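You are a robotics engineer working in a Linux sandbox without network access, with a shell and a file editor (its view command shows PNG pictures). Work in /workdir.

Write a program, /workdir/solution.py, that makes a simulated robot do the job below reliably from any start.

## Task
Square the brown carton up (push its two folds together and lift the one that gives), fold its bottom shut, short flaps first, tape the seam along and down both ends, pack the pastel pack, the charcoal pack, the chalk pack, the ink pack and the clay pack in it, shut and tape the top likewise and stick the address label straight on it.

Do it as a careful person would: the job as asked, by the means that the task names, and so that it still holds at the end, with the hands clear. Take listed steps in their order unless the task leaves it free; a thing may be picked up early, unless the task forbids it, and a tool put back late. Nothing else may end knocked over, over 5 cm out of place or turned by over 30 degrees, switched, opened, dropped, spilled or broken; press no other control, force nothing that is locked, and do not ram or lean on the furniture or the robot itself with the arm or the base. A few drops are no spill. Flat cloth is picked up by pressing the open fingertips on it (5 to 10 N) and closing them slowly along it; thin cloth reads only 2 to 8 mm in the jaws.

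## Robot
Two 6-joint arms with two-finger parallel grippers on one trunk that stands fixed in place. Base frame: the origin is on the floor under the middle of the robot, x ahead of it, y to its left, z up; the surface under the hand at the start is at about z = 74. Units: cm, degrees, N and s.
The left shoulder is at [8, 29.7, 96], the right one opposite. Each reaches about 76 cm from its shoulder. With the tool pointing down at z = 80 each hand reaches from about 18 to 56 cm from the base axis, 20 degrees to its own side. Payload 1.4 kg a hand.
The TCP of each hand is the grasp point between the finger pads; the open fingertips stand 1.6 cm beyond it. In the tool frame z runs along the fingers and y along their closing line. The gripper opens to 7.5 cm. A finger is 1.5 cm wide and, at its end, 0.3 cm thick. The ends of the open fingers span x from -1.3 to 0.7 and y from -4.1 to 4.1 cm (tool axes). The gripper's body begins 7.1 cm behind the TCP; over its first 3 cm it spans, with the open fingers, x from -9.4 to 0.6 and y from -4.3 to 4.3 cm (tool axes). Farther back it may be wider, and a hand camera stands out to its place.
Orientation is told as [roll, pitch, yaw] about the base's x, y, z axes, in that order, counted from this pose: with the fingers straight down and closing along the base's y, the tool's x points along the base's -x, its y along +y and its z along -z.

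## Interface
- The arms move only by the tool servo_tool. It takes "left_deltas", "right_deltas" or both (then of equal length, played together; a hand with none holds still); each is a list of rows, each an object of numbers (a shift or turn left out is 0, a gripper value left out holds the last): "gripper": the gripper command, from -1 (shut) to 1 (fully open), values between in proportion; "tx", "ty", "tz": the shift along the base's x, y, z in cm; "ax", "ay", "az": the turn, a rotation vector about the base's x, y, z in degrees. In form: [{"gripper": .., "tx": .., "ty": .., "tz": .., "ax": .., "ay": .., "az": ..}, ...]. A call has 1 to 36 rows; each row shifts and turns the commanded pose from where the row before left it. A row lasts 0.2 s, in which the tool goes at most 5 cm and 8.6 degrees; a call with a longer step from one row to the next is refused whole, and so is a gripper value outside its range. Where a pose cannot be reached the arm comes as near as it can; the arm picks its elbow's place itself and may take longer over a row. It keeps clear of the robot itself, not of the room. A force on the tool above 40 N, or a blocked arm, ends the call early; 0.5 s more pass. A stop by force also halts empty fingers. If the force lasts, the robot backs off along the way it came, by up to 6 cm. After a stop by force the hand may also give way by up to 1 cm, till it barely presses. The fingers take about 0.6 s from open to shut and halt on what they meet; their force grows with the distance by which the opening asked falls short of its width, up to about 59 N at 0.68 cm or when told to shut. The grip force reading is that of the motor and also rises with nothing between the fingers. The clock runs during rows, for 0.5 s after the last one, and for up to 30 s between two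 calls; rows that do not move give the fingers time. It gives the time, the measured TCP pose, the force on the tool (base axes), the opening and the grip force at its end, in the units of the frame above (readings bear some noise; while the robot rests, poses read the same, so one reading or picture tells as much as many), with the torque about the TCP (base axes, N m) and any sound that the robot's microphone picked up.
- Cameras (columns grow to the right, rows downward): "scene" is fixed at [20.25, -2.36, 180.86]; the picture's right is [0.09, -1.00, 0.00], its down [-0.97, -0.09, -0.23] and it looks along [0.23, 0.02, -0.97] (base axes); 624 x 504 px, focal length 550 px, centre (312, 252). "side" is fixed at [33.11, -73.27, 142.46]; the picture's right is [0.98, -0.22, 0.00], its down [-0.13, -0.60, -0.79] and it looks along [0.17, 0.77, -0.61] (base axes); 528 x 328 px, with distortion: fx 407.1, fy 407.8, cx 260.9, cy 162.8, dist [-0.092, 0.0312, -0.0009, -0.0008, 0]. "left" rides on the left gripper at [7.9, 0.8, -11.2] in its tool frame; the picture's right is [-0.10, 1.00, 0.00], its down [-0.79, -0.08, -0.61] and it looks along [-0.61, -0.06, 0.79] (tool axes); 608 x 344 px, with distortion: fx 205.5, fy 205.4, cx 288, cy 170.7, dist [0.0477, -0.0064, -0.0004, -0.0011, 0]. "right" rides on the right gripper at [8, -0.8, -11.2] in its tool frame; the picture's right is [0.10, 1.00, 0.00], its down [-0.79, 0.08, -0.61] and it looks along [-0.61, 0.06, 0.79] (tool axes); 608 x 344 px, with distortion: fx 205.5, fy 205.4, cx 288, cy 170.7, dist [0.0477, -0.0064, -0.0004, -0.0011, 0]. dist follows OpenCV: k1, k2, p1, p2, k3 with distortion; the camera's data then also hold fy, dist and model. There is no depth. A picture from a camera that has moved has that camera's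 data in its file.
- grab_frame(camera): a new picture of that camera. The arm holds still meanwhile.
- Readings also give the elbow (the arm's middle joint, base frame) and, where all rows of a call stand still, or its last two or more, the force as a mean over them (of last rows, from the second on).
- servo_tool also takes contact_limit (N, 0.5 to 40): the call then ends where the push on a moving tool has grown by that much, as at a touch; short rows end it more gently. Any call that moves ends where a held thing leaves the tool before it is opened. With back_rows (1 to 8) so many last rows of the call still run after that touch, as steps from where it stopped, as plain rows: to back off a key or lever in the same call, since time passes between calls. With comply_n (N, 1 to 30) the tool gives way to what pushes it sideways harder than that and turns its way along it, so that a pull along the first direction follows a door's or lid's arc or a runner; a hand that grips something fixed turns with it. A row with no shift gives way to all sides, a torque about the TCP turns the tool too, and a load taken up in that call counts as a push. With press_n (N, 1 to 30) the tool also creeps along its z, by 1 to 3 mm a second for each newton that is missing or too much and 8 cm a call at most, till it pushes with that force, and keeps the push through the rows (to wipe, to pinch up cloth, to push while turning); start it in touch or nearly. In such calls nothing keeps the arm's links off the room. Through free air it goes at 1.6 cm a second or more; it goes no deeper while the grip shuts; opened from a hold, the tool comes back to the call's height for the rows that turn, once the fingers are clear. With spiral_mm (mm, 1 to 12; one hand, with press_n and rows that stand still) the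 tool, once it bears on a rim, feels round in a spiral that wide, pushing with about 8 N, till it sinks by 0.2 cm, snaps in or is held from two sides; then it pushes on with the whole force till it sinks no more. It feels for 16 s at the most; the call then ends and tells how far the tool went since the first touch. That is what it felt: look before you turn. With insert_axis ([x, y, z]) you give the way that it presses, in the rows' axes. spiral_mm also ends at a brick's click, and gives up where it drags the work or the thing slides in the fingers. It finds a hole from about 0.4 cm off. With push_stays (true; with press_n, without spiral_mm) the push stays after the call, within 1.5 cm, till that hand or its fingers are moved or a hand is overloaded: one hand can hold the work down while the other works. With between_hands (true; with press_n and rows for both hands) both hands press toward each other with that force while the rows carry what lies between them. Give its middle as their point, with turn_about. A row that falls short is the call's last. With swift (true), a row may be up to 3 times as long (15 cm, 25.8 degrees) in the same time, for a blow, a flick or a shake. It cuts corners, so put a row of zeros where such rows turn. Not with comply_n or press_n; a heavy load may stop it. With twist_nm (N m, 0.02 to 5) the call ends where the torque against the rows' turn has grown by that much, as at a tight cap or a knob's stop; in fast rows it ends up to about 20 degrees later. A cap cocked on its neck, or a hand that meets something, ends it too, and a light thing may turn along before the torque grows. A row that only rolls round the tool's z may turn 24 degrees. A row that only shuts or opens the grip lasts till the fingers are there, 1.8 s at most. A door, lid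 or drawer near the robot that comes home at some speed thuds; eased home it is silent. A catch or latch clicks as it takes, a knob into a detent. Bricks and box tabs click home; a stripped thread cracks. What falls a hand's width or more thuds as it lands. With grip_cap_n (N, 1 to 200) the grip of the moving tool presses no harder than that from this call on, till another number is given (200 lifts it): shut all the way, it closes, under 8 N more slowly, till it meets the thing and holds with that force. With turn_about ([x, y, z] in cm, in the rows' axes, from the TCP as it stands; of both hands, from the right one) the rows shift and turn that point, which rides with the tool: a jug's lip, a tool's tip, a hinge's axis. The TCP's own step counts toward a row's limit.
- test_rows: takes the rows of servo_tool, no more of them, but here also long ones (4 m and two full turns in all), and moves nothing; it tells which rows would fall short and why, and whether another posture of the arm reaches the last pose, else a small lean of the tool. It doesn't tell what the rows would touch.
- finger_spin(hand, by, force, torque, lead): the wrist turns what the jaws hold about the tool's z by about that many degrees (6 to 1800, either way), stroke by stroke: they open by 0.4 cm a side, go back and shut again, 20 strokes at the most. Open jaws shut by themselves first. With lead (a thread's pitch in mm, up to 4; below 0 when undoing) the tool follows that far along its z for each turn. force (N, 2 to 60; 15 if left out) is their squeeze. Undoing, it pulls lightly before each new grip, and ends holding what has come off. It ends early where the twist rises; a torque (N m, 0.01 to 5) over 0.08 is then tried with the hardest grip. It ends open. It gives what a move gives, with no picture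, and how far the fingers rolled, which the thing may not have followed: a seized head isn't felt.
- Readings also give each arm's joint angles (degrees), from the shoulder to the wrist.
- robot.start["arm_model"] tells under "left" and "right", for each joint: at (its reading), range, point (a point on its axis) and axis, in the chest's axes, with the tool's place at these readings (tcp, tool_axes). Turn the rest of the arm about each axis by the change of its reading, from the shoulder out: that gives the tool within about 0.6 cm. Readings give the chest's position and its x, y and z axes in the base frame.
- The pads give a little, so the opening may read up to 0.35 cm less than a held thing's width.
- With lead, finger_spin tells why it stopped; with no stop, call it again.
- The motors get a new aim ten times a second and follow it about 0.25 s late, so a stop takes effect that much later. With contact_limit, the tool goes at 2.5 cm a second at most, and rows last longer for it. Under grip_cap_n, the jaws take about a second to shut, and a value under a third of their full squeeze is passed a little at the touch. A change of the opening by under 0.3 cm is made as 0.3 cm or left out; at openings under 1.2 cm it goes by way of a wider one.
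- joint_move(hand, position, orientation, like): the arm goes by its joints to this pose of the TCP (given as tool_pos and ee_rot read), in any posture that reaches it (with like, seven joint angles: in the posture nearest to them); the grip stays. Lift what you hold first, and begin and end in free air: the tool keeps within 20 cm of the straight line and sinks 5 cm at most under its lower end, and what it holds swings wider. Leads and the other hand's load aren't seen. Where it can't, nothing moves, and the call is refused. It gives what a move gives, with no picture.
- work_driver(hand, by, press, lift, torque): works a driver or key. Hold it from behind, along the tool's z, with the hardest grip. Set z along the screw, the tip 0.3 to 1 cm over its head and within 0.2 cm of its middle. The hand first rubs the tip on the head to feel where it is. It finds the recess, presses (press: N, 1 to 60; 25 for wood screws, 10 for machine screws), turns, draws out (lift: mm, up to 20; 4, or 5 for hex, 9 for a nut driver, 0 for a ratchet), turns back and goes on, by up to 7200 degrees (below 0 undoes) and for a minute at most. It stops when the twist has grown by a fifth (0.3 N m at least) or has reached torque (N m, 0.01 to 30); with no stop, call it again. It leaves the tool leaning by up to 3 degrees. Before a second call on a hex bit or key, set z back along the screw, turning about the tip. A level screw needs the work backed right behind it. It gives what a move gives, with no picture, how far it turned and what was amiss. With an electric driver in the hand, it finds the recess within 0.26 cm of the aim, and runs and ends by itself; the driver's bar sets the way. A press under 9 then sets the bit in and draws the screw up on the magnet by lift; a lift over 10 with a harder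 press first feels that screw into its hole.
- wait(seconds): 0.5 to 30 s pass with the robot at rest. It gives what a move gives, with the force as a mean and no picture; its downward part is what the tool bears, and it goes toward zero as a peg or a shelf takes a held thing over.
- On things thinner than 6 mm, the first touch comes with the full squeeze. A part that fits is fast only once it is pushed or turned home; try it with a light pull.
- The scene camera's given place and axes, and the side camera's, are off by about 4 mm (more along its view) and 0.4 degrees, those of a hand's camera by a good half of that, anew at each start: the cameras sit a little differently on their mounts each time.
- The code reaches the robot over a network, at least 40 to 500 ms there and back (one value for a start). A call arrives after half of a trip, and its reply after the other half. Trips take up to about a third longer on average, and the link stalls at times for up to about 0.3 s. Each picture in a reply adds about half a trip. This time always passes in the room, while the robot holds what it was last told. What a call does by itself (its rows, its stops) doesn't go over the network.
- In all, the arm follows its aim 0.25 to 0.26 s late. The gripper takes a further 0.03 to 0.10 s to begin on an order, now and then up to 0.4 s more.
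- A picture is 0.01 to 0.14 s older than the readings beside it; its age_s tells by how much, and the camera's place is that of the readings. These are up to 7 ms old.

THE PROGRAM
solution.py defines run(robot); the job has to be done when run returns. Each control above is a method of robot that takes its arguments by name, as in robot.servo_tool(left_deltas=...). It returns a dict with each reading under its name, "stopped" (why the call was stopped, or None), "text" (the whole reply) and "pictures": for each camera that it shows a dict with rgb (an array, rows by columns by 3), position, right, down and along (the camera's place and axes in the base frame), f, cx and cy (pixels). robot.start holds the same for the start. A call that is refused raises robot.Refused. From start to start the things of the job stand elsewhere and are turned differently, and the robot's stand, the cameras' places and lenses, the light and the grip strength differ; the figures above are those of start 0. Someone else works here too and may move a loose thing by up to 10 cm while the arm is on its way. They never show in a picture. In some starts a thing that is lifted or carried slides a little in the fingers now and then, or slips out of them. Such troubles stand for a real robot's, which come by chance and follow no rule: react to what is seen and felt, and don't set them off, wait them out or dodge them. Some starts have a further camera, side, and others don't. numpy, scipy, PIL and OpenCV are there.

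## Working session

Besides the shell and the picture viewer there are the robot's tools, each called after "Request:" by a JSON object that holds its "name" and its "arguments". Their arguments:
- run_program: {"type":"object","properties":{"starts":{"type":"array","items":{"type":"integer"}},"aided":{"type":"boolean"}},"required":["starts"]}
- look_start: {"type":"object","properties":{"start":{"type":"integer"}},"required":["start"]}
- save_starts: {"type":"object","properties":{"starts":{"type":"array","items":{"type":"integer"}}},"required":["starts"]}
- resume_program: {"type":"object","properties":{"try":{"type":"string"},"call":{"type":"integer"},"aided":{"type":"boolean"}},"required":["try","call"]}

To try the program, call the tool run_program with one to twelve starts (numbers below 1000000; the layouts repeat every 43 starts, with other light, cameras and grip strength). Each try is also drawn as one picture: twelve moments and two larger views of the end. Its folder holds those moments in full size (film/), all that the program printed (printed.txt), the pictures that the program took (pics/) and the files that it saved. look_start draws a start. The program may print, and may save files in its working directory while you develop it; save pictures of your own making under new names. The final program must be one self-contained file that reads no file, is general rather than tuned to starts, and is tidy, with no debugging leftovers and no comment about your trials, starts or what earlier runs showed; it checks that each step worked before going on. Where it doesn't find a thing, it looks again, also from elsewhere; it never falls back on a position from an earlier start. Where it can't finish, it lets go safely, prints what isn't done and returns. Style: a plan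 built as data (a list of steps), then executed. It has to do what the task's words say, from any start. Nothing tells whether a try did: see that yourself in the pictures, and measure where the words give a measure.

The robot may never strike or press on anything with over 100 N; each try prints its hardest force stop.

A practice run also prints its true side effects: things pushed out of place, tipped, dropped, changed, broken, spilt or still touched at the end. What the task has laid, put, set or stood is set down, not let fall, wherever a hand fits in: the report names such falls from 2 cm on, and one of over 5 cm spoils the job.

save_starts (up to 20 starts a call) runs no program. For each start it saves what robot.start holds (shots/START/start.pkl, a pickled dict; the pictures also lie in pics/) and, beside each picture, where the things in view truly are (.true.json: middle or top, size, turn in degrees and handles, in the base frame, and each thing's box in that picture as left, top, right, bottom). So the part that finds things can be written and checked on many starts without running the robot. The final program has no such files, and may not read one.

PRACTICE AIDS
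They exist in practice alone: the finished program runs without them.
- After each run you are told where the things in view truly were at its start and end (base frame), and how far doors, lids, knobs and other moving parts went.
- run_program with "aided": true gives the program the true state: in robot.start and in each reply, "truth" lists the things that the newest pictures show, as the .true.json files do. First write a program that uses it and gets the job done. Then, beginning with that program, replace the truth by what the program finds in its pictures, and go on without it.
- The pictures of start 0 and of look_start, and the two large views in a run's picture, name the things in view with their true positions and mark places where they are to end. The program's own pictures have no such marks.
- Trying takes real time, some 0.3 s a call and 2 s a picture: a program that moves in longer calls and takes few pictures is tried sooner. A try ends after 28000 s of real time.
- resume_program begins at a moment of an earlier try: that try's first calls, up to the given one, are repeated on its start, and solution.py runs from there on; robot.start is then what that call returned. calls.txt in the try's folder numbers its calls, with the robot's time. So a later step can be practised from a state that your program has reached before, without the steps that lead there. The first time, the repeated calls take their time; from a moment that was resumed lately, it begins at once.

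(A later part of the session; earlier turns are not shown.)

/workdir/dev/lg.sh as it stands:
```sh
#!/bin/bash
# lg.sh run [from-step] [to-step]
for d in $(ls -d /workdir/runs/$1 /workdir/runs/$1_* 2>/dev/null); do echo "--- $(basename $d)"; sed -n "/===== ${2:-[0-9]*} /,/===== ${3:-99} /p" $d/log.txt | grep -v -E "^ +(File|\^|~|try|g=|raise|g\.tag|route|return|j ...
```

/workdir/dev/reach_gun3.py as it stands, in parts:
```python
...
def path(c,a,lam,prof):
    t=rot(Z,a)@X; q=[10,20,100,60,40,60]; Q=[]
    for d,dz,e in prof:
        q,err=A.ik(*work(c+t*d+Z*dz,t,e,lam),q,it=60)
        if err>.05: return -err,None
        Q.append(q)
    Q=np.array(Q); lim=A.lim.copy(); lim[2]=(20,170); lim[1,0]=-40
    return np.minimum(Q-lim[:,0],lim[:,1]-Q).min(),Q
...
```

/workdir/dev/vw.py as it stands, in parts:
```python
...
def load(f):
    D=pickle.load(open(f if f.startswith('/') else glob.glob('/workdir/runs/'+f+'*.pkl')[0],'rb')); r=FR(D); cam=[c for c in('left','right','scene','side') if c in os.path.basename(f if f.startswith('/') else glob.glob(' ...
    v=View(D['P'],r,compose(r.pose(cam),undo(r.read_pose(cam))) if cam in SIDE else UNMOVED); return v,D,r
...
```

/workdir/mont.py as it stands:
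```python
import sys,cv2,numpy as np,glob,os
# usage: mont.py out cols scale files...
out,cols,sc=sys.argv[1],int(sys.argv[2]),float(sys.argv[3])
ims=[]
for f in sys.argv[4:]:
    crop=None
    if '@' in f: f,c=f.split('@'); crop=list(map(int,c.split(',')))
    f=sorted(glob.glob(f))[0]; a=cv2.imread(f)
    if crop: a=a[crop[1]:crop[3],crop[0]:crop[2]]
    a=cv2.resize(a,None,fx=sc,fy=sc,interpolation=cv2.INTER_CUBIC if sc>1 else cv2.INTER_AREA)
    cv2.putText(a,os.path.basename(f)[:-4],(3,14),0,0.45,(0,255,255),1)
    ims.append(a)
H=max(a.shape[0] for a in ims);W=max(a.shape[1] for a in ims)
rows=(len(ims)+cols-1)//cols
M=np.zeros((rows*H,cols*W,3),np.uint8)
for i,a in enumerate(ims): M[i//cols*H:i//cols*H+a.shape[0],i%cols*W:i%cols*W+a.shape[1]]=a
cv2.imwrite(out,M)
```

View /workdir/v/m.png

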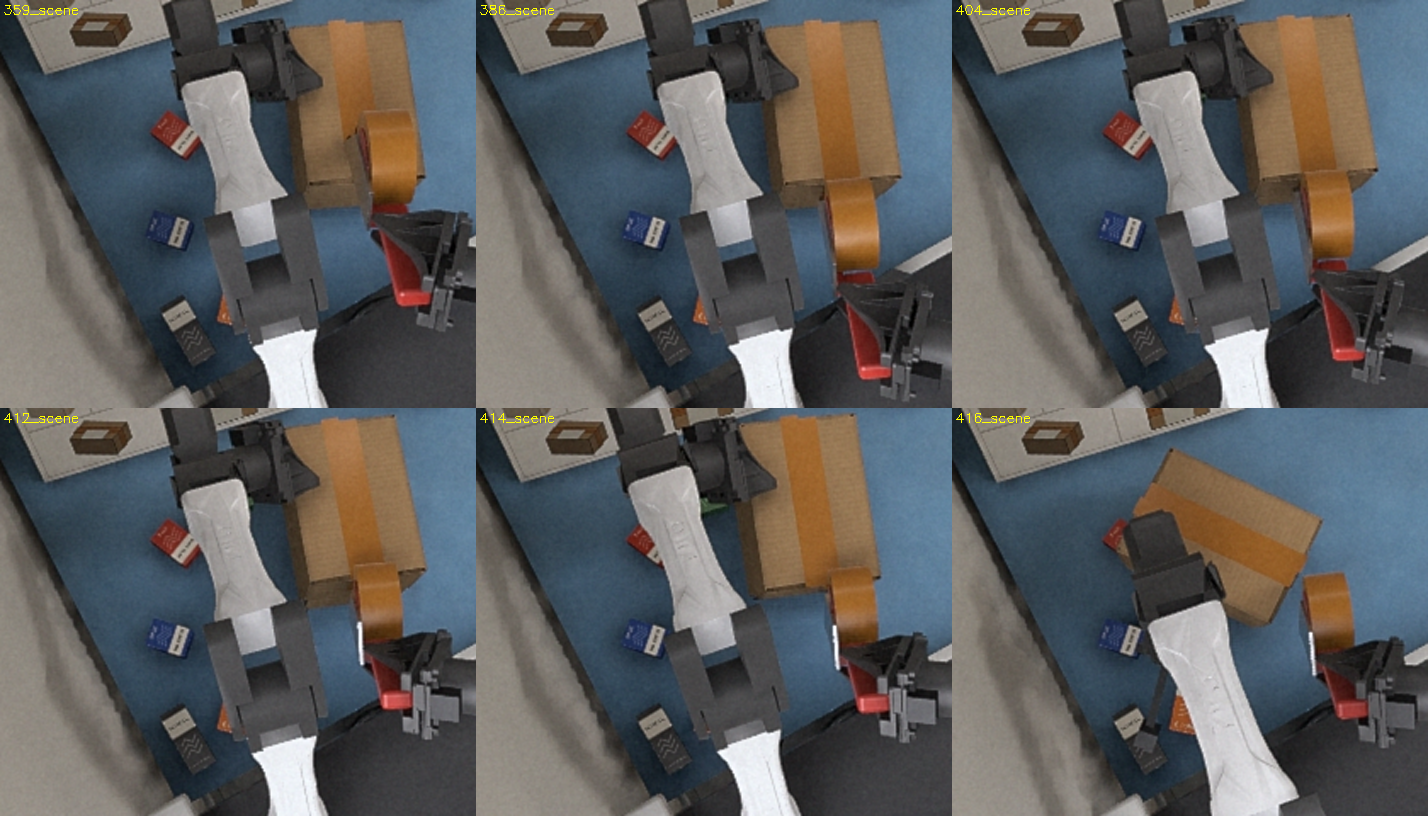

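```bash
cd /workdir; cat parts/p6*
```

```text
# ---------------------------------------------------------------- the flaps

FACE = vec(0.4, 0, 1.6)


def other(hand):
    return "right" if hand == "left" else "left"


def short_grip(job, depth):
    """The left hand's pose on the upright short flap at its end."""
    along, across = axes(job.places["carton"])
    rotation = frame(sin(28) * across - cos(28) * Z, -across)
    point = at_height(job.places["carton"], job.crease + 3) + HALF_LONG * along + 0.5 * across
    return backed(placing(TIP, point, rotation), (4.5 - depth) / cos(28))


def long_grip(job, depth):
    """The right hand's pose on the upright near long flap."""
    along, across = axes(job.places["carton"])
    lean = 44 - 1.3 * depth
    point = at_height(job.places["carton"], job.crease + 7.85 - depth) + (0.6 * depth - 9.7) * along - HALF_SHORT * across
    return placing(TIP, point, frame(sin(lean) * along - cos(lean) * Z, -along))


def hold_flap(job, hand, grip):
    """Holds the carton still by an upright flap."""
    if hand in job.anchors:
        return
    for _ in range(3):
        job.travel(hand, grip(job, -2), width=5, hold=1)
        if job.anchors or not job.moved("carton"):
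            break
    job.line(hand, shifted(grip(job, 4.5), job.aim[hand][0] - job.pose(hand)[0]), speed=2, hold=1)
    job.settle(hand, grip(job, 4.5)[0], 0.3, 1)
    job.grip(hand, 0, grip_cap_n=200)
    dbg(job, "hold", hand, job.width(hand), "truth")
    if not 0.1 < job.width(hand) < 1:
        raise Failed("the fingers missed the flap")
    job.anchors.add(hand)


def leave_flap(job, hand, grip):
    if hand in job.anchors:
        job.grip(hand, 5)
        job.line(hand, grip(job, -2))
        job.anchors.remove(hand)


def at_long_wall(job, hand):
    """The tool's axes and the spot of it that touches. The left hand leans in along the far wall, the right one against the near wall."""
    along, across = axes(job.places["carton"])
    if hand == "left":
        return turn(along, -5) @ frame(-sin(53) * along - cos(53) * Z, along), FACE
    return leaning(heading(across), 36, 85), TIP


class Bender:
    """Pushes a flap over with shut fingertips. It feels where they are, and adapts its push so that they do not slide."""

    # How far to bend, the first force, the angle by which the flap may run ahead, the fingertips' last distance from the
    # crease, and how far the wall gives way unfelt for each newton.
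    WAYS = {"left": (153, 6, 6, 5.8, 0), "right": (153, 6, 6, 5.8, 0), "far": (87, 8.3, 3, 4.7, 0.06), "near": (87, 8.3, 3, 5.2, 0.06)}

    def __init__(self, job, name):
        self.job, self.name, self.short, self.hand = job, name, name in SIDE, {"far": "left", "near": "right"}.get(name, name)
        self.until, self.force, self.lead, self.last_radius, self.give = self.WAYS[name]
        self.along, self.across = axes(job.places["carton"])
        self.end = SIDE[self.hand] * self.along
        self.out, self.edge = (self.end, self.across) if self.short else (SIDE[self.hand] * self.across, self.end)
        self.hinge = at_height(job.places["carton"], job.crease)
        self.hinge += HALF_LONG * self.out if self.short else HALF_SHORT * self.out + 0.8 * self.end + 0.35 * Z
        self.angle, self.farther, self.aside, self.drift = job.flaps[name], 0, 0, 0 * Z

    def flap(self, angle):
        return cos(angle) * Z - sin(angle) * self.out

    def crease(self, angle, force):
        return self.hinge + self.drift - self.give * force * cos(angle) * self.out

    def radius(self, angle):
        return np.interp(angle, (25, 70), (5.8 if self.short else 5.6, self.last_radius))

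    def contact(self, angle):
        """The tool's axes, and the spot of it that touches."""
        if not self.short:
            return at_long_wall(self.job, self.hand)
        lean, spin = np.interp(angle, (0, 60, 80, 100, 130, 160), (28, 34, 38, 40, 28, 12)), np.interp(angle, (15, 60), (0, 90))
        rotation = turn(self.along, -10) @ frame(-sin(lean) * self.end - cos(lean) * Z, sin(spin) * self.end - cos(spin) * self.across)
        return rotation, vec(0.4 * sin(spin), 0, 1.6)

    def aim(self, angle, force=0, off=0, held_as=None):
        rotation, spot = self.contact(angle if held_as is None else held_as)
        point = self.crease(angle, force) + self.aside * self.edge
        point += (self.radius(angle) + self.farther) * self.flap(angle) - (0.3 + off) * self.flap(angle + 90)
        return bearing(self.hand, spot, point, rotation, force * self.flap(angle + 90))

    def way(self):
        return self.hand, [self.aim(0, off=2.7)] + [self.aim(angle) for angle in range(0, self.until, 20)]

    def feel(self, goal, force):
        """The flap's angle, and how far the fingertips are from the crease and from their place along it."""
        arm = self.job.spot(self.hand, self.contact(goal)[1]) + 0.3 * self.flap(goal + 90) - self.crease(goal, force)
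        return goal + wrap(np.degrees(np.arctan2(-arm @ self.out, arm[2])) - goal), np.hypot(arm @ self.out, arm[2]), arm @ self.edge

    def bend(self, backing, drift):
        """Bends the flap step by step, and tells whether it got there.

        The other hand takes the push: backing gives its aim for a level force, and drift how far the carton has given way.
        """
        job, hand, force, before = self.job, self.hand, self.force, self.aim(self.angle, off=2.7)
        job.travel(hand, before, width=0, hold=1)
        job.settle(hand, before[0], 0.3, 1)
        lag = (job.aim[hand][0] - before[0]) * self.short
        self.farther, self.aside = lag @ self.flap(self.angle), lag @ self.edge
        steps = [(self.angle, 0), (self.angle + 15, 0.6 * force), (self.angle + 23, force)]
        for _ in range(24):
            job.follow({hand: [self.aim(*step) for step in steps], other(hand): [backing(push * cos(angle)) for angle, push in steps]},
                       speed=1.2, spin=5)
            self.drift, goal = drift(), steps[-1][0]
            self.angle, reach, off = self.feel(goal, force)
            dbg(job, self.name, round(goal), round(self.angle), reach, off, force, self.farther, self.drift @ self.out, *["truth"] * (not self.short))
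            if not 2.8 < reach < 7.7 or not self.short and self.angle > 102:
                job.flaps[self.name] = max(job.flaps[self.name], 0.62 * goal)
                break
            job.flaps[self.name] = max(job.flaps[self.name], 0.62 * self.angle - 3)
            if self.angle > self.until:
                return True
            force = np.clip(force + 0.12 * (goal + self.lead - self.angle), 3, 13)
            self.farther = np.clip(self.farther * (1 if self.short else 0.6) + 0.45 * (self.radius(self.angle) - reach), -1.2, 1.4 if self.short else 0.6)
            self.aside = np.clip(self.aside - 0.5 * off, -1.5, 1.5) * self.short
            steps = [(min(self.angle + 10, self.until + 7), force)]
        return False

    def finish(self, bent):
        """Holds the bent flap till its crease has set, and lets it spring back."""
        job = self.job
        if not bent:
            here = job.pose(self.hand)
            job.line(self.hand, here, shifted(here, 4 * Z), shifted(here, self.out + 9 * Z), speed=2)
            raise Failed(f"the fingers slid off the {self.name} flap")
        job.wait(3 if self.short else 5)
        dbg(job, "bent", vec(*self.feel(self.angle, 0)), "truth")
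        self.farther = self.aside = 0
        steps = [(at, off) for at, off in ((130, 0), (100, 0), (75, 1), (55, 2.5)) if at < self.angle] + [(30, 5)]
        job.line(self.hand, *[self.aim(at, off=off, held_as=self.angle) for at, off in steps], speed=2)
        job.note("carton", job.places["carton"])


def keep_in_reach(job, name):
    """Looks at the carton, and steers it back if it stands so that the hands cannot hold it and fold a short flap."""
    job.find("carton")
    ways = [("left", [short_grip(job, -2)]), ("right", [long_grip(job, -2)]), Bender(job, name).way()]
    if any(min(job.room(hand, poses, 0, ("carton", *PACKS))) < 0 for hand, poses in ways):
        steer(job, 96, 0.8)


def fold_short(job, name):
    """Bends a short flap far in, so that it springs back to level. The other hand holds an upright flap."""
    anchor = other(name)
    if not job.anchors:
        keep_in_reach(job, name)
    hold_flap(job, anchor, long_grip if anchor == "right" else short_grip)
    leave_flap(job, name, short_grip if name == "left" else long_grip)
    bender, rest, origin = Bender(job, name), job.aim[anchor], job.pose(anchor)[0]
    bent = bender.bend(lambda push: pushing(anchor, rest, 0 * Z, 0.6 * push * bender.out), lambda: (job.pose(anchor)[0] - origin) * (1, 1, 0))
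    job.line(anchor, rest)
    bender.finish(bent)


def behind_wall(job, hand, force=0, off=0, up=0):
    """The aim with which shut fingers back a long wall at its crease: the left hand's the far one, the right hand's the near one."""
    along, across = axes(job.places["carton"])
    (rotation, spot), (s, thick) = at_long_wall(job, hand), ((-0.5, 1.2) if hand == "left" else (1, 0.3))
    point = at_height(job.places["carton"], job.crease - 2 + up) + s * along + (HALF_SHORT + thick + off) * SIDE[hand] * across
    return bearing(hand, spot, point, rotation, -force * (SIDE[hand] * across + 0.25 * Z))


def fold_long(job, name):
    """Folds a long flap while the other hand backs the opposite wall."""
    hand = "right" if name == "far" else "left"
    leave_flap(job, "right", long_grip)
    steer(job, TAPING_YAW, 1.2 if name == "far" else 1.8)
    for _ in range(3):
        job.travel(hand, behind_wall(job, hand, 0, 2.5, 3), width=0, hold=1)
        if not job.moved("carton"):
            break
    job.line(hand, behind_wall(job, hand, 0, 2), hold=1, speed=1.5)
    job.settle(hand, behind_wall(job, hand, 0, 2)[0], 0.3, 1)
    job.line(hand, behind_wall(job, hand), speed=0.7)
    bender, wall = Bender(job, name), behind_wall(job, hand)[0]
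    bent = bender.bend(lambda push: behind_wall(job, hand, 0.8 * push), lambda: (job.pose(hand)[0] - wall) @ bender.out * bender.out)
    job.line(hand, behind_wall(job, hand), behind_wall(job, hand, 0, 3), behind_wall(job, hand, 0, 3, 5))
    bender.finish(bent)


# ---------------------------------------------------------------- moving the carton between two fingertips

PIVOT_Z = 82.6


class Clamp:
    """Holds the carton with shut fingertips on the middles of its end walls, or of its sides.

    Fingers that lean by 42 degrees or less get a hold on the card; flatter ones reach farther, but slide.
    """

    def __init__(self, job, z, lean, roll, force, swing=10, sideways=False):
        self.job, self.z, self.lean, self.roll, self.force, self.swing, self.sideways = job, z, lean, roll, force, swing, sideways

    def axis(self, place, limit=(0, 180)):
        return axes((0, 0, np.clip(place[2] - 90 * self.sideways, *limit)))[0]

    def pose(self, hand, place, off=0, up=0):
        side, half = SIDE[hand], HALF_SHORT if self.sideways else HALF_LONG
        facing = self.axis(place, vec(69, 111) + 11 * side)
        rotation = turn(facing, -self.swing) @ leaning(heading(-side * facing), self.lean, -self.roll * side)
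        return placing(TIP, at_height(place, self.z + up) + (half + 0.5 + off) * side * self.axis(place), rotation)

    def reaches(self, *places):
        rooms = [self.job.room(hand, [self.pose(hand, place, off) for place in places for off in (0, 2.5)], 0, ("carton", *PACKS)) for hand in SIDE]
        return all(joints > 0 and gap > -0.5 for joints, gap in rooms)

    def carry(self, places, up=0, share=1, speed=1, spin=4, hold=1):
        self.job.follow({hand: [pushing(hand, self.pose(hand, place, 0, up), TIP, 0.45 * Z * (up > 1) - share * self.force * side * self.axis(place))
                                for place in places] for hand, side in SIDE.items()}, speed, spin, hold=hold)

    def take(self):
        job = self.job
        for _ in range(3):
            for hand in SIDE:
                job.travel(hand, self.pose(hand, job.places["carton"], 2.5), width=0, hold=1)
            if not job.moved("carton"):
                break
        place = job.places["carton"][:3]
        for hand in SIDE:
            job.settle(hand, self.pose(hand, place, 2.5)[0], 0.25, 1)
        for share in (0, 1):
            self.carry([place], share=share, hold=share)
        return place

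    def leave(self, place):
        self.job.follow({hand: [self.pose(hand, place, off, up) for off, up in ((0, 0), (2.5, 0), (3, 3))] for hand in SIDE}, speed=1.5)
        self.job.note("carton", place)


def choose_clamp(job, place, goal):
    """A hold that brings the carton to a goal, or else as far towards it as can be, and that place."""
    z, lean, force = job.crease - 2.5, np.interp(job.work[0], (41, 43.5), (50, 56)), 5.5 if job.crease == BOTTOM_UP else 8
    for share in (1, 0.6, 0.3):
        to = place + share * (goal - place)
        for swing in (10, 25, 40, -10):
            for fits, clamp in ((max(place[2], to[2]) < 120, Clamp(job, z, 42, 70, force, swing)),
                                (min(place[2], to[2]) > 120, Clamp(job, z, 42, 70, force, swing, True)), (True, Clamp(job, z, lean, 10, force, swing))):
                if fits and clamp.reaches(place, to):
                    return clamp, to
    raise Failed("the carton is out of reach")


def astray(place, goal):
    """How far a place is from a goal, in shares of what does no harm."""
    return max(norm((place - goal)[:2]) / 2.5, abs(place[2] - goal[2]) / 5)


def steer(job, yaw, slack=1):
    """Slides and turns the carton to the work place, unless it is near enough. The fingers lead it by as much as it trails."""
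    goal = vec(*job.work, yaw)
    for passes in range(5):
        place = job.find("carton")[:3]
        if astray(place, goal) < slack + 0.2 * passes:
            return
        clamp, to = choose_clamp(job, place, goal)
        aim, ahead = clamp.take(), to
        for _ in range(4):
            clamp.carry(np.linspace(aim, ahead, int(astray(aim, ahead) / 3) + 2)[1:], speed=1.2, hold=2)
            job.note("carton", ahead)
            job.seek(job.view(), "carton")
            before, place, aim = place, job.places["carton"][:3], ahead
            ahead = to + np.clip(aim + 0.8 * (to - place) - to, (-2.5, -2.5, -16), (2.5, 2.5, 16))
            dbg(job, "steer", clamp.lean, clamp.sideways, clamp.swing, to, aim, place)
            if not 0.5 < astray(place, to) < astray(before, to) - 0.1 or clamp.lean > 45 or not clamp.reaches(ahead):
                break
        clamp.leave((aim + place) / 2)
    raise Failed("the carton would not follow the fingers")


def turn_over(job):
    """Lifts the carton by its ends, below its middle, so that its shut end swings down."""
    steer(job, 90, 1.8)
    x, clamp = max(min(job.work[0], 40), job.front + 9), Clamp(job, PIVOT_Z, 42, 70, 7, 20)
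    goal = vec(x - 1, max(job.work[1], 1.5 * (x - 40)), 90)
    clamp.carry(np.linspace(clamp.take(), goal, 4)[1:], hold=0)
    for clamp.swing, hold in ((20, 1), (-20, 3), (0, 1)):
        clamp.carry([goal], 7.4, spin=5, hold=hold)
    dbg(job, "hung", "truth")
    clamp.carry([goal], -0.3, speed=0.8)
    clamp.leave(goal)
    if tape_leg(job, "left")[:, 0].min() > LEG_CONTRAST:
        raise Failed("the carton did not swing over")
    job.crease, job.flaps = UPRIGHT, dict.fromkeys(FLAPS, 0)
    job.find("carton")
```

```bash
cd /workdir; W=150 dev/lg.sh 124_start3 10 13 | grep -v -E "^\[[0-9]+ t[0-9]+\] (far|near) [0-9]" | head -75; grep -E "^\[[0-9]+ t[0-9]+\] (left|right|tape) \[" runs/124_start*/log.txt | sed -E 's/ +/ /g; s/runs.124_start//; s/.log.txt//' | cut -c1-100
```

```text
--- 124_start3
===== 10 fold the bottom's far long flap
[173 t370] seek carton [39.5 -0.9 105.7 91.6] err [0.7 -0.6 0.7] fb-3 lb96 rb100
[176 t379] seek carton [39.6 -0.9 104.9 91.8] err [0.8 -0.6 -0.1] fb-3 lb96 rb100
[182 t389] seek carton [41.7 1.3 149.2 93.9] err [0.9 -0.4 0.2] lb96 rb100
[182 t389] steer 50.0 False 10 [40.5 0. 153. ] [40.5 0. 153. ] [41.7 1.3 149.2] 
[184 t393] seek carton [42. 1.1 149.6 93.4] err [0.9 -0.5 -0.4] lb96 rb100
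[186 t399] seek carton [42. 1.2 149.7 93. ] err [0.9 -0.4 -0.3] lb96 rb100
[204 t432] bent [88.7 4.9 0.4] | c [41. 1.8 86.6] yaw 150 lb96 rb100
===== 11 fold the bottom's near long flap
[206 t436] seek carton [41.5 1. 152.4 93.5] err [0.5 -0.7 2.4] fb53 lb96 rb100
[208 t440] seek carton [41.5 1. 152.5 93.4] err [0.5 -0.7 2.5] fb53 lb96 rb100
[229 t472] bent [97.9 4.8 -0.2] | c [40.6 0.8 86.6] yaw 155 bb91 bt7 fb53 lb96 rb99
===== 12 tape the bottom
[231 t475] seek carton [41.4 0.7 153.7 89.4] err [0.5 -0.7 -1.3] bb53 fb53 lb96 rb99
[232 t475] seek gun [26.7 -48. 55.7] err [0.3 -1. 0.7]
[234 t482] seek gun [26.5 -47.6 54.5] err [0.1 -0.6 -0.5]
[241 t492] gun taken 2.2 | c None yaw 155 bb53 fb53 lb96 rb99
[243 t496] lifted | handle [0.5 1. 0.2] centre-handle [9.3 1.7 0.5]
[244 t496] seek carton [41.4 0.7 153.9 89.3] err [0.6 -0.6 -1.1] bb53 fb53 lb96 rb99
[246 t500] seek carton [41.4 0.7 154. 89.4] err [0.5 -0.6 -1. ] bb53 fb53 lb96 rb99
[250 t506] seam [0.6 0.2 -0.3] | c [40.8 1.4 86.6] yaw 155 bb61 fb59 lb96 rb99
[252 t508] seam [0.7 0.2 -0.5] | c [40.8 1.4 86.6] yaw 155 bb75 fb70 lb96 rb99
[254 t511] seam [0.7 0.2 -0.8] | c [40.8 1.4 86.6] yaw 155 bb91 fb87 lb96 rb99
[256 t513] seam [0.8 0.1 -0.6] | c [40.8 1.3 86.6] yaw 155 bb91 fb88 lb96 rb99
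[258 t515] seam [0.7 -0.2 -0.4] | c [40.8 1.3 86.6] yaw 155 bb91 fb91 lb96 rb99
[260 t517] seam [0.5 -0.3 -0.4] | c [40.9 1.5 86.6] yaw 155 bb91 fb91 lb96 rb100
[261 t517] lid 63.4 246 
TROUBLE [261] Failed tape:226 > hold_seam:138
Could not tape the bottom: a long flap stayed open
===== 10 fold the bottom's far long flap
[273 t542] seek carton [40.6 1. 155. 89.3] err [0.5 -0.6 -1. ] bb54 fb53 rb100
[275 t547] seek carton [40.6 1. 154.5 88.5] err [0.5 -0.6 -1.5] bb54 fb53 lb96 rb100
[285 t569] bent [88.7 5.7 0.9] | c [40. 1.6 86.6] yaw 156 bb54 lb96 rb100
===== 11 fold the bottom's near long flap
[287 t573] seek carton [40.5 1. 154.9 89.4] err [0.4 -0.7 -1.1] bb54 fb53 lb96 rb100
[289 t577] seek carton [40.6 1. 154.8 88.8] err [0.5 -0.7 -1.2] bb54 fb53 lb96 rb100
[299 t598] bent [90. 4.6 -0.2] | c [40. 1.5 86.6] yaw 156 bb84 fb53 lb96 rb100
===== 12 tape the bottom
[301 t601] seek carton [40.6 1.1 155.2 88.7] err [0.5 -0.6 -0.8] bb54 fb53 lb96 rb99
[302 t601] seek gun [26.4 -49.2 54.9] err [0.3 -0.9 0.9]
[304 t609] seek gun [26.1 -48.8 53.3] err [0. -0.5 -0.7]
[311 t619] gun taken 2.2 | c None yaw 156 bb54 fb53 lb96 rb99
[313 t622] lifted | handle [0.5 1. 0.2] centre-handle [9.3 1.7 0.4]
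[314 t622] seek carton [40.6 1.1 155.1 88.7] err [0.6 -0.6 -0.9] bb54 fb53 lb96 rb99
[316 t627] seek carton [40.6 1. 155.1 88. ] err [0.6 -0.7 -0.9] bb54 fb53 lb96 rb99
[320 t633] seam [0.6 0.1 -0.2] | c [40. 1.7 86.6] yaw 156 bb60 fb58 lb96 rb99
[322 t635] seam [0.7 0.1 -0.5] | c [40. 1.7 86.6] yaw 156 bb75 fb71 lb96 rb99
[324 t637] seam [0.7 0.1 -0.8] | c [40. 1.7 86.6] yaw 156 fb88 lb96 rb99
[326 t639] seam [0.7 -0. -0.6] | c [40. 1.6 86.6] yaw 156 bb91 fb89 lb96 rb99
[328 t642] seam [0.7 -0.3 -0.4] | c [40. 1.7 86.6] yaw 156 bb91 lb96 rb99
[330 t644] seam [0.5 -0.3 -0.4] | c [40. 1.7 86.6] yaw 156 bb91 lb96 rb99
[331 t644] lid 63.6 382 
TROUBLE [331] Failed tape:226 > hold_seam:138
Could not tape the bottom: a long flap stayed open
===== 10 fold the bottom's far long flap
[343 t670] seek carton [39.7 1.3 155.9 88.1] err [0.6 -0.6 -1.1] bb54 fb53 rb99
[345 t674] seek carton [39.7 1.3 155.9 88.1] err [0.6 -0.6 -1.1] bb54 fb53 lb96 rb99
[355 t697] bent [88.6 5.5 0.9] | c [39.2 1.9 86.6] yaw 157 bb54 lb96 rb99
===== 11 fold the bottom's near long flap
[357 t700] seek carton [39.7 1.2 155.7 87.8] err [0.5 -0.7 -1.3] bb54 fb53 lb96 rb99
[359 t705] seek carton [39.7 1.2 155.6 88. ] err [0.6 -0.7 -1.4] bb54 fb53 lb96 rb99
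[371 t728] bent [97.2 4.9 0.3] | c [38.9 1.2 86.6] yaw 158 bb91 bt4 fb53 lb96 rb99
===== 12 tape the bottom
[373 t732] seek carton [39.5 0.8 156.5 88.4] err [0.5 -0.6 -1.5] bb54 fb53 lb96 rb99
[374 t732] seek gun [26.3 -49. 53.9] err [0.2 -0.9 -0.1]
[376 t738] seek gun [26.2 -48.7 53.1] err [0.1 -0.6 -0.9]
[383 t749] gun taken 2.2 | c None yaw 158 bb54 fb53 lb96 rb99
[385 t752] lifted | handle [0.5 0.9 0.1] centre-handle [9.3 1.7 0.3]
[386 t752] seek carton [39.5 0.8 156.4 88.3] 
[388 t756] seek carton [39.5 0.8 156.5 88.2] err [0.5 -0.6 -1.5] bb54 fb53 lb96 rb99
[393 t763] seam [0.6 0.1 -0.2] | c [39. 1.5 86.6] yaw 158 bb60 fb58 lb96 rb99
[395 t766] seam [0.7 0.1 -0.4] | c [39. 1.5 86.6] yaw 158 bb74 fb69 lb96 rb99
[397 t768] seam [0.7 0.1 -0.7] | c [39. 1.5 86.6] yaw 158 fb86 lb96 rb99
[399 t770] seam [0.8 0. -0.6] | c [38.9 1.3 86.6] yaw 158 bb91 fb89 lb96 rb99
13:[413 t594] left [81. 80. 84. 86. 88. 82. 49. 47. 48.] 
13:[415 t597] right [42. 47. 49. 60. 65. 6. 4. 3. 5.] 
13:[416 t597] tape [76.8 75.4 68.9 71.3 73.3 72.5 70.1 70.3 73.8 71.8] 
13:[433 t627] left [15. 26. 34. 34. 35. 36. 37. 39. 40.] 
13:[938 t1287] left [88. 91. 90. 89. 84. 78. 70. 65. 63.] 
13:[940 t1290] right [50. 48. 42. 40. 39. 43. 45. 47. 49.] 
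13:[941 t1290] tape [78.7 75.4 69.8 69.4 69. 77.1 79.3 76.7 71.5 71.8] 
16:[450 t676] left [64. 63. 63. 66. 69. 70. 6. 4. 5.] 
16:[452 t680] right [33. 30. 29. 34. 35. 38. 0. 2. 2.] 
16:[453 t680] tape [61.5 62.2 61.4 59.6 62.1 61.3 62. 64.3 64.6 66.3] 
16:[489 t750] left [36. 18. 11. 8. 6. 6. 5. 6. 7.] 
2:[440 t634] left [52. 49. 50. 50. 54. 5. 1. 2. 4.] 
2:[442 t637] right [ 2. 48. 61. 13. 12. 11. 8. 8. 8.] 
2:[443 t637] tape [56.5 56.3 56.7 57.7 58.2 56.4 58.6 57.8 58.6 54.6] 
3:[590 t1042] left [71. 71. 69. 71. 75. 65. 2. 4. 4.] 
3:[592 t1046] right [1. 0. 2. 4. 4. 5. 4. 2. 2.] 
3:[593 t1046] tape [15.3 1.6 -0.6 -0.3 15.2 16.7 16. 17.9 20.2 21.6] 
3:[836 t1411] left [68. 70. 71. 68. 73. 64. -1. 2. 1.] 
3:[838 t1414] right [2. 3. 3. 3. 1. 3. 4. 2. 1.] 
3:[839 t1414] tape [21.1 1.6 -2. -1. 24.1 28.4 29.2 29.7 35. 39.1] 
8:[413 t585] left [60. 59. 59. 61. 62. 44. 6. 4. 4.] 
8:[415 t589] right [40. 43. 48. 33. 1. 4. 6. 5. 5.] 
8:[416 t589] tape [19.8 19. 17.8 19.1 17.7 17.8 16.5 14.6 14.8 20.6] 
8:[433 t618] left [ 9. 11. 11. 10. 11. 9. 7. 6. 6.] 
8:[898 t1228] left [53. 54. 53. 49. 48. 48. 43. 43. 48.] 
8:[900 t1231] right [49. 48. 50. 49. 47. 39. 50. 52. 53.] 
8:[901 t1231] tape [18. 18.4 17.4 15.8 17.3 21.4 23.9 29.9 32.3 38.8] 
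```

```bash
cd /workdir; W=140 dev/lg.sh 124_start3 12 99 | awk '/^\[40[0-9] /{f=1} /^\[49[0-9] /{f=0} f' | cut -c1-125; cd dev; python3 - <<E
import glob,pickle,sys
sys.path.insert(0,'/workdir/dev')
for f in sorted(glob.glob('/workdir/runs/124_start3/p*_s1[23]_*.pkl')):
    n=pickle.load(open(f,'rb'))['n']
    if n in (261,331,404,405,590,592,593) or 403<n<425: print(f[-22:],n)
E
```

```text
[401 t773] seam [0.7 -0.3 -0.4] | c [39. 1.5 86.6] yaw 158 bb91 lb96 rb99
[403 t775] seam [0.6 -0.4 -0.4] | c [39. 1.5 86.6] yaw 158 bb91 lb96 rb99
[404 t775] lid 75.8 508 
[405 t775] seek carton [39.6 0.9 156.3 87.6] err [0.6 -0.6 -1.7] bb91 lb96 rb99
[409 t786] roller [-17. -2.5 70. ] [-15.9 -5.3 0.9] 1.2 -1.5 | true [-15.5 -5.2 -1.7 74. ] F [0.9 -0.6 -3.9]
[412 t789] roller [-16. -3.9 70. ] [-14.7 -6.8 -0.3] -0.5 -1.5 | true [-14.4 -6.5 -2.6 74.2] F [4.1 1.2 -2.6]
[415 t795] roller [-12.6 -3.9 70. 7. ] [-12.5 -6.2 -0.5] -0.7 -1.2 | true [-12.6 -6.2 -3.2 72.5] F [11.2 -1.4 -3.5]
[418 t798] roller [-12.5 -4.2 70. 6. 3. ] [-12.6 -5.4 -0.4] -0.9 -1.0 | true [-12.6 -5.4 -2.9 71.7] F [9.7 -1.5 -4.1]
[421 t801] roller [-12.5 -3. 70. 6. 3. ] [-12.5 -5.3 -0.4] -0.9 -1.0 | true [-12.7 -5.2 -2.8 71.2] F [6.6 -3.1 -7.5]
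[424 t804] roller [-12.5 -1.8 70. 6. 3. ] [-12.3 -3.6 0.3] -0.7 -1.2 | true [-12.3 -3.5 -2.1 71.4] F [4.8 -2.9 -6.6]
[427 t807] roller [-12.5 -0.6 70. 6. 3. ] [-12.3 -2.3 0.4] -0.9 -1.0 | true [-12.2 -2.4 -1.9 71.6] F [5.1 -2.1 -7.6]
[430 t810] roller [-12.5 0.6 70. 3.5 3. ] [-12.5 -0.9 0.3] -1.2 -1.0 | true [-12.5 -0.9 -1.8 70.3] F [2.8 -0.2 -6.3]
[433 t815] roller [-16. -3.9 70. ] [-14.5 -4.8 -1.1] -1.3 -1.3 | true [-14.2 -4.5 -3.2 72.7] F [0.1 0.5 -2.4]
[436 t820] roller [-12.6 -3.9 70. 7. ] [-12.4 -6.1 -0.5] -0.4 -1.3 | true [-12.7 -6. -3.4 72.3] F [10.3 -2.6 -3.5]
[439 t824] roller [-12.4 -4.1 70. 6. 3. ] [-12.5 -5.3 0.1] -0.5 -1.4 | true [-12.5 -5.2 -2.6 71.7] F [7.4 -2.2 -2.6]
[442 t826] roller [-12.4 -2.9 70. 6. 3. ] [-12.5 -5.1 -0.1] -0.8 -1.1 | true [-12.4 -4.8 -2.6 71.7] F [7.1 -2.8 -7.7]
[445 t829] roller [-12.4 -1.7 70. 6. 3. ] [-12.3 -3.6 -0.1] -1.2 -1.0 | true [-12.3 -3.5 -2.4 71.4] F [4.5 -2.4 -6.8]
[448 t832] roller [-12.4 -0.5 70. 6. 3. ] [-12.3 -2.1 -0. ] -1.1 -0.9 | true [-12.2 -2.1 -2.3 71.4] F [4.7 -2.3 -7.5]
[451 t836] roller [-12.4 0.7 70. 3.5 3. ] [-12.5 -0.6 0.1] -1.1 -0.9 | true [-12.3 -0.5 -2.2 70.9] F [2.3 -0.3 -6.7]
[454 t840] roller [-16. -3.9 70. ] [-14.8 -4.7 -0.9] -1.1 -1.4 | true [-14.3 -4.5 -3.2 73.2] F [0.8 0.7 -2.9]
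[457 t846] roller [-12.6 -3.9 70. 7. ] [-12.5 -6.1 0.1] -0.1 -1.5 | true [-12.6 -6. -3. 72.3] F [11.2 -3.4 -3. ]
[460 t849] roller [-12.5 -4.1 70. 6. 3. ] [-12.5 -5.1 -0.1] -0.6 -1.2 | true [-12.4 -5.1 -2.6 71.7] F [8.7 -1.8 -3.2]
[463 t852] roller [-12.5 -2.9 70. 6. 3. ] [-12.4 -4.4 -0.2] -1.0 -0.9 | true [-12.4 -4.3 -2.7 71.2] F [6.4 -2.5 -4.7]
[466 t855] roller [-12.5 -1.7 70. 6. 3. ] [-12.3 -3.3 -0.1] -1.1 -0.9 | true [-12.3 -3.3 -2.4 71.4] F [4.2 -1.9 -6.3]
[469 t858] roller [-12.5 -0.5 70. 6. 3. ] [-12.3 -1.8 -0. ] -1.0 -0.7 | true [-12.3 -1.8 -2. 71.1] F [4.2 -2.5 -6.7]
[472 t861] roller [-12.5 0.7 70. 3.5 3. ] [-12.5 -0.4 0.1] -1.1 -0.7 | true [-12.5 -0.3 -1.9 70.3] F [2.1 -1.1 -6. ]
[475 t864] roller [-12.5 1.9 70. 3.5 3. ] [-10.8 1.2 1. ] -1.0 -0.8 | true [-9.7 1.1 -0.5 73.2] F [0.8 0.8 -4.1]
 SOUND [476] heard: rip
[478 t868] roller [-10.3 1.2 68. 0. -5. ] [-9.4 0.9 0.2] -1.4 -0.8 | true [-9.1 1.1 -1.3 69.4] F [1.7 0.7 4.6]
[481 t872] roller [-8.3 1.2 66. 0.5 -5. ] [-8.4 0.9 -0.4] -1.3 -0.3 | true [-8.3 1.1 -1.6 66.3] F [2.3 1. 3.8]
[484 t875] roller [-6.4 1.2 66. 0.5 -5. ] [-6.9 0.9 0.2] -1.2 -1.0 | true [-6.8 1.2 -1.6 65.3] F [3.5 1.7 3.8]
[487 t878] roller [-4.5 1.2 66. 0.5 -5. ] [-5. 0.9 -0.2] -1.1 -0.6 | true [-4.8 1.2 -1.5 65.3] F [2.7 1.6 3.5]
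rt3/p045_s12_scene.pkl 261
rt3/p055_s12_scene.pkl 331
rt3/p065_s12_scene.pkl 404
rt3/p066_s12_scene.pkl 405
rt3/p067_s12_scene.pkl 408
rt3/p068_s12_scene.pkl 411
rt3/p069_s12_scene.pkl 414
rt3/p070_s12_scene.pkl 417
rt3/p071_s12_scene.pkl 420
rt3/p072_s12_scene.pkl 423
art3/p122_s13_left.pkl 590
rt3/p123_s13_right.pkl 592
rt3/p124_s13_scene.pkl 593
```

```bash
cd /workdir/dev; cat vw.py cmap.py rol.py; cd ..; R=runs/124_start3; python3 mont.py v/m.png 3 1.6 $R/p045_s12_scene.png@170,90,470,350 $R/p055_s12_scene.png@170,90,470,350 $R/p069_s12_scene.png@170,90,470,350 $R/p072_s12_scene.png@170,90,470,350 $R/p124_s13_scene.png@170,90,470,350 $R/p123_s13_right.png@150,0,450,260
```

```text
"""views of saved pictures"""
from dv import *
import dv
class FR(Rig):
    def __init__(s,D): s.reading=D['r']; s.errors=D['errors']; s.load=dict.fromkeys(SIDE,NO_LOAD)
def load(f):
    D=pickle.load(open(f if f.startswith('/') else glob.glob('/workdir/runs/'+f+'*.pkl')[0],'rb')); r=FR(D); cam=[c for c in('left','right','scene','side') if c in os.path.basename(f if f.startswith('/') else glob.glob('/workdir/runs/'+f+'*.pkl')[0]).split('_')[-1]][0]
    v=View(D['P'],r,compose(r.pose(cam),undo(r.read_pose(cam))) if cam in SIDE else UNMOVED); return v,D,r
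def tc(D):
    T={t['name']:t for t in D['truth']}; g=type('G',(),{'truth':T}); c,yaw,sh,fl=true_carton(g,T); return V(*c[:2],yaw,sh) if c is not None else None
from vw import *
PAL=np.array([(120,170,220),(128,128,128),(140,90,40),(255,140,0),(255,255,0),(255,0,0),(0,200,0),(0,0,255),(30,30,30),(255,255,255),(255,0,255)],np.uint8)
ims=[]
for f in sys.argv[2:]:
    v,D,r=load(f); im=v.rgb.copy()
    if 'flat' in D['places']:
        m=v.outline(flat_shape(D['places']['flat'])); c,_=cv2.findContours(m,cv2.RETR_LIST,cv2.CHAIN_APPROX_NONE); cv2.drawContours(im,c,-1,(255,0,0),1)
    ims.append(np.hstack([im,PAL[v.colours]]))
W=max(i.shape[1] for i in ims)
cv2.imwrite(sys.argv[1],np.vstack([np.pad(i,((0,0),(0,W-i.shape[1]),(0,0))) for i in ims])[:,:,::-1])
import re,glob,sys,numpy as np
for f in sorted(sum([glob.glob('/workdir/runs/%s_*/log.txt'%r) for r in sys.argv[1:]],[])):
    rows=[]
    for l in open(f):
        m=re.search(r'roller \[([^\]]*)\] \[([^\]]*)\] (\S+) (\S+) \| true \[([^\]]*)\]',l)
        if 'heard: rip' in l and rows: rows[-1][-1]=1
        if not m: continue
        g,a,t=[np.array(m[i].split(),float) for i in(1,2,5)]; sw=np.nan if m[4]=='None' else float(m[4])
        if g[0]==-17 and g[1]==-2.5: rows=[]
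        if g[2]==70: rows.append([t[1],t[2],a[2]+np.nan_to_num(sw)-t[2],sw,0])
        elif rows:
            R=np.array(rows); k=np.flatnonzero(R[:,4]); 
            print(f.split('/')[3].ljust(12),'z0 %.1f rip %s'%(R[2,0],'%.1f'%R[min(k[0]+1,len(R)-1),0] if len(k) else '-'),'b',R[:6,1],'true sway',R[:6,2].round(1),'seen',R[:6,3]); rows=[]
```

View /workdir/v/m.png

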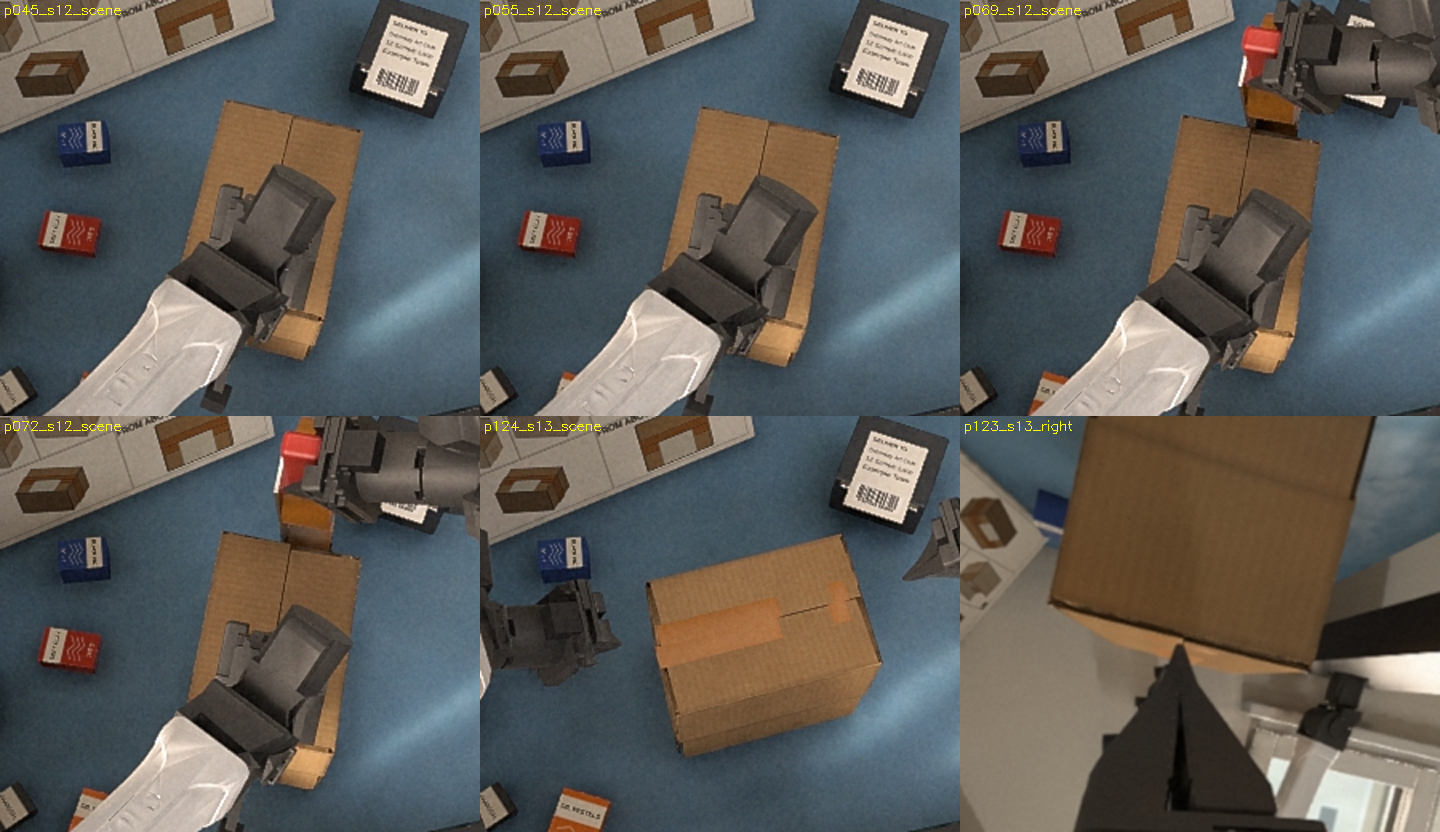

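```bash
cd /workdir; ls runs/124_start3/pics | grep right.png | tr '\n' ' ' | cut -c1-700; echo; ls runs/124_start2/pics | grep right.png | tr '\n' ' ' | cut -c1-400; cd dev; python3 rol.py 124 123 122 | cut -c1-190
```

```text
000_right.png 030_right.png 033_right.png 035_right.png 038_right.png 040_right.png 043_right.png 045_right.png 048_right.png 054_right.png 063_right.png 260_right.png 269_right.png 330_right.png 339_right.png 402_right.png 411_right.png 435_right.png 438_right.png 441_right.png 444_right.png 447_right.png 450_right.png 453_right.png 456_right.png 459_right.png 462_right.png 465_right.png 468_right.png 471_right.png 474_right.png 477_right.png 480_right.png 483_right.png 486_right.png 489_right.png 492_right.png 495_right.png 498_right.png 501_right.png 504_right.png 507_right.png 510_right.png 513_right.png 518_right.png 521_right.png 524_right.png 530_right.png 533_right.png 536_right.png 

000_right.png 032_right.png 035_right.png 037_right.png 040_right.png 042_right.png 045_right.png 047_right.png 050_right.png 069_right.png 077_right.png 268_right.png 277_right.png 301_right.png 304_right.png 307_right.png 310_right.png 313_right.png 316_right.png 319_right.png 322_right.png 325_right.png 328_right.png 331_right.png 334_right.png 337_right.png 340_right.png 343_right.png 348_righ
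123_start13  z0 -6.8 rip -3.8 b [-3.6 -0.9 -0.8 -0.6 -0.8  0.2] true sway [2.5 2.2 2.9 2.8 3.  2.8] seen [2.2 2.1 2.7 2.7 2.6 2.7]
123_start13  z0 -6.7 rip -4.4 b [-4.1  0.7 -0.5 -0.   0.8  0.9] true sway [1.8 1.7 2.2 2.2 2.1 2.1] seen [2.2 2.  2.5 2.6 2.4 2.6]
123_start16  z0 -7.9 rip -2.8 b [-1.5 -1.9 -2.4 -2.  -1.8 -1.8] true sway [1.  0.9 1.9 1.6 1.7 1.8] seen [nan nan nan nan nan nan]
123_start22  z0 -7.8 rip -3.4 b [-2.6 -1.  -1.6 -1.5 -1.6 -1.7] true sway [0.9 0.5 1.3 1.3 1.4 1.5] seen [nan nan nan nan nan nan]
123_start22  z0 -7.1 rip -3.7 b [-2.1  0.  -0.9 -0.5 -0.4 -0.4] true sway [0.  0.  0.5 0.6 0.4 0.4] seen [nan nan nan nan nan nan]
123_start4   z0 -6.8 rip -2.9 b [-2.2 -1.3 -1.7 -1.7 -1.5 -1.3] true sway [1.1 0.6 1.3 1.3 1.3 1.2] seen [nan nan nan nan nan nan]
123_start4   z0 -7.7 rip -2.8 b [-2.8 -2.  -2.5 -2.5 -2.2 -2.2] true sway [1.8 1.2 1.9 2.  1.9 2.2] seen [nan nan nan nan nan nan]
123_start4   z0 -8.2 rip -3.0 b [-1.5 -1.3 -1.7 -1.7 -1.8 -1.5] true sway [1.  0.6 1.2 1.3 1.5 1.3] seen [nan nan nan nan nan nan]
124_start13  z0 -7.4 rip -3.0 b [-2.4 -1.  -1.1 -1.   0.  -0.1] true sway [2.5 2.2 3.  3.  2.7 2.9] seen [2.  2.1 2.8 2.6 2.5 2.7]
124_start13  z0 -8.0 rip -4.6 b [-1.8  0.3 -0.6 -0.5 -0.5  1.2] true sway [1.6 1.4 2.3 2.4 2.4 2.1] seen [2.  2.  2.4 2.6 2.5 2.5]
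124_start16  z0 -8.3 rip -3.2 b [-0.4  0.3 -0.3 -0.2 -0.3 -0.2] true sway [0.5 0.1 1.1 1.  1.1 1.1] seen [nan nan nan nan nan nan]
124_start2   z0 -8.3 rip -3.2 b [-2.7 -0.2 -0.6 -0.6 -0.7 -0.5] true sway [2.  1.6 2.5 2.5 2.6 2.4] seen [1.9 2.  1.8 2.3 2.2 2.1]
124_start2   z0 -7.9 rip -2.4 b [-2.7 -0.1 -0.7 -0.8 -0.7 -0.6] true sway [2.  1.7 2.7 2.8 2.6 2.6] seen [2.  2.2 2.2 2.2 2.4 2.5]
124_start3   z0 -6.2 rip 1.1 b [-1.7 -2.6 -3.2 -2.9 -2.8 -2.1] true sway [1.1 0.8 1.5 1.5 1.4 1.2] seen [-1.5 -1.5 -1.2 -1.  -1.  -1.2]
124_start3   z0 -7.6 rip - b [-0.4 -3.2 -3.8 -3.6 -2.7 -2.8] true sway [0.6 0.3 1.2 1.1 1.1 1.1] seen [-1.9 -2.3 -1.6 -1.6 -1.5 -1.6]
124_start7   z0 -7.7 rip -2.2 b [-1.6  0.7  0.1  0.1  0.1  0. ] true sway [1.  0.9 1.3 1.6 1.6 1.7] seen [2.2 1.7 1.7 2.1 2.1 2.1]
124_start7   z0 -7.8 rip -2.0 b [-1.7  0.9 -0.   0.5  0.6  0.4] true sway [0.9 0.6 1.1 1.1 1.  1. ] seen [1.9 1.5 1.6 1.5 1.9 1.9]
124_start7   z0 -9.1 rip -2.6 b [-0.7  0.3 -0.2 -0.1  0.2 -0. ] true sway [1.3 1.1 1.7 1.8 1.5 1.7] seen [2.5 2.  1.9 2.2 2.1 2. ]
124_start8   z0 -5.8 rip -3.6 b [-1.1  0.5  0.7  1.1  1.2  1. ] true sway [-0.1  0.1  0.2  0.5  0.4  0.4] seen [nan nan nan nan nan nan]
124_start8   z0 -6.8 rip -2.7 b [-1.8  0.1 -0.7 -0.3 -0.4 -0.6] true sway [1.  0.9 1.3 1.2 1.3 1.4] seen [nan nan nan nan nan nan]
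```

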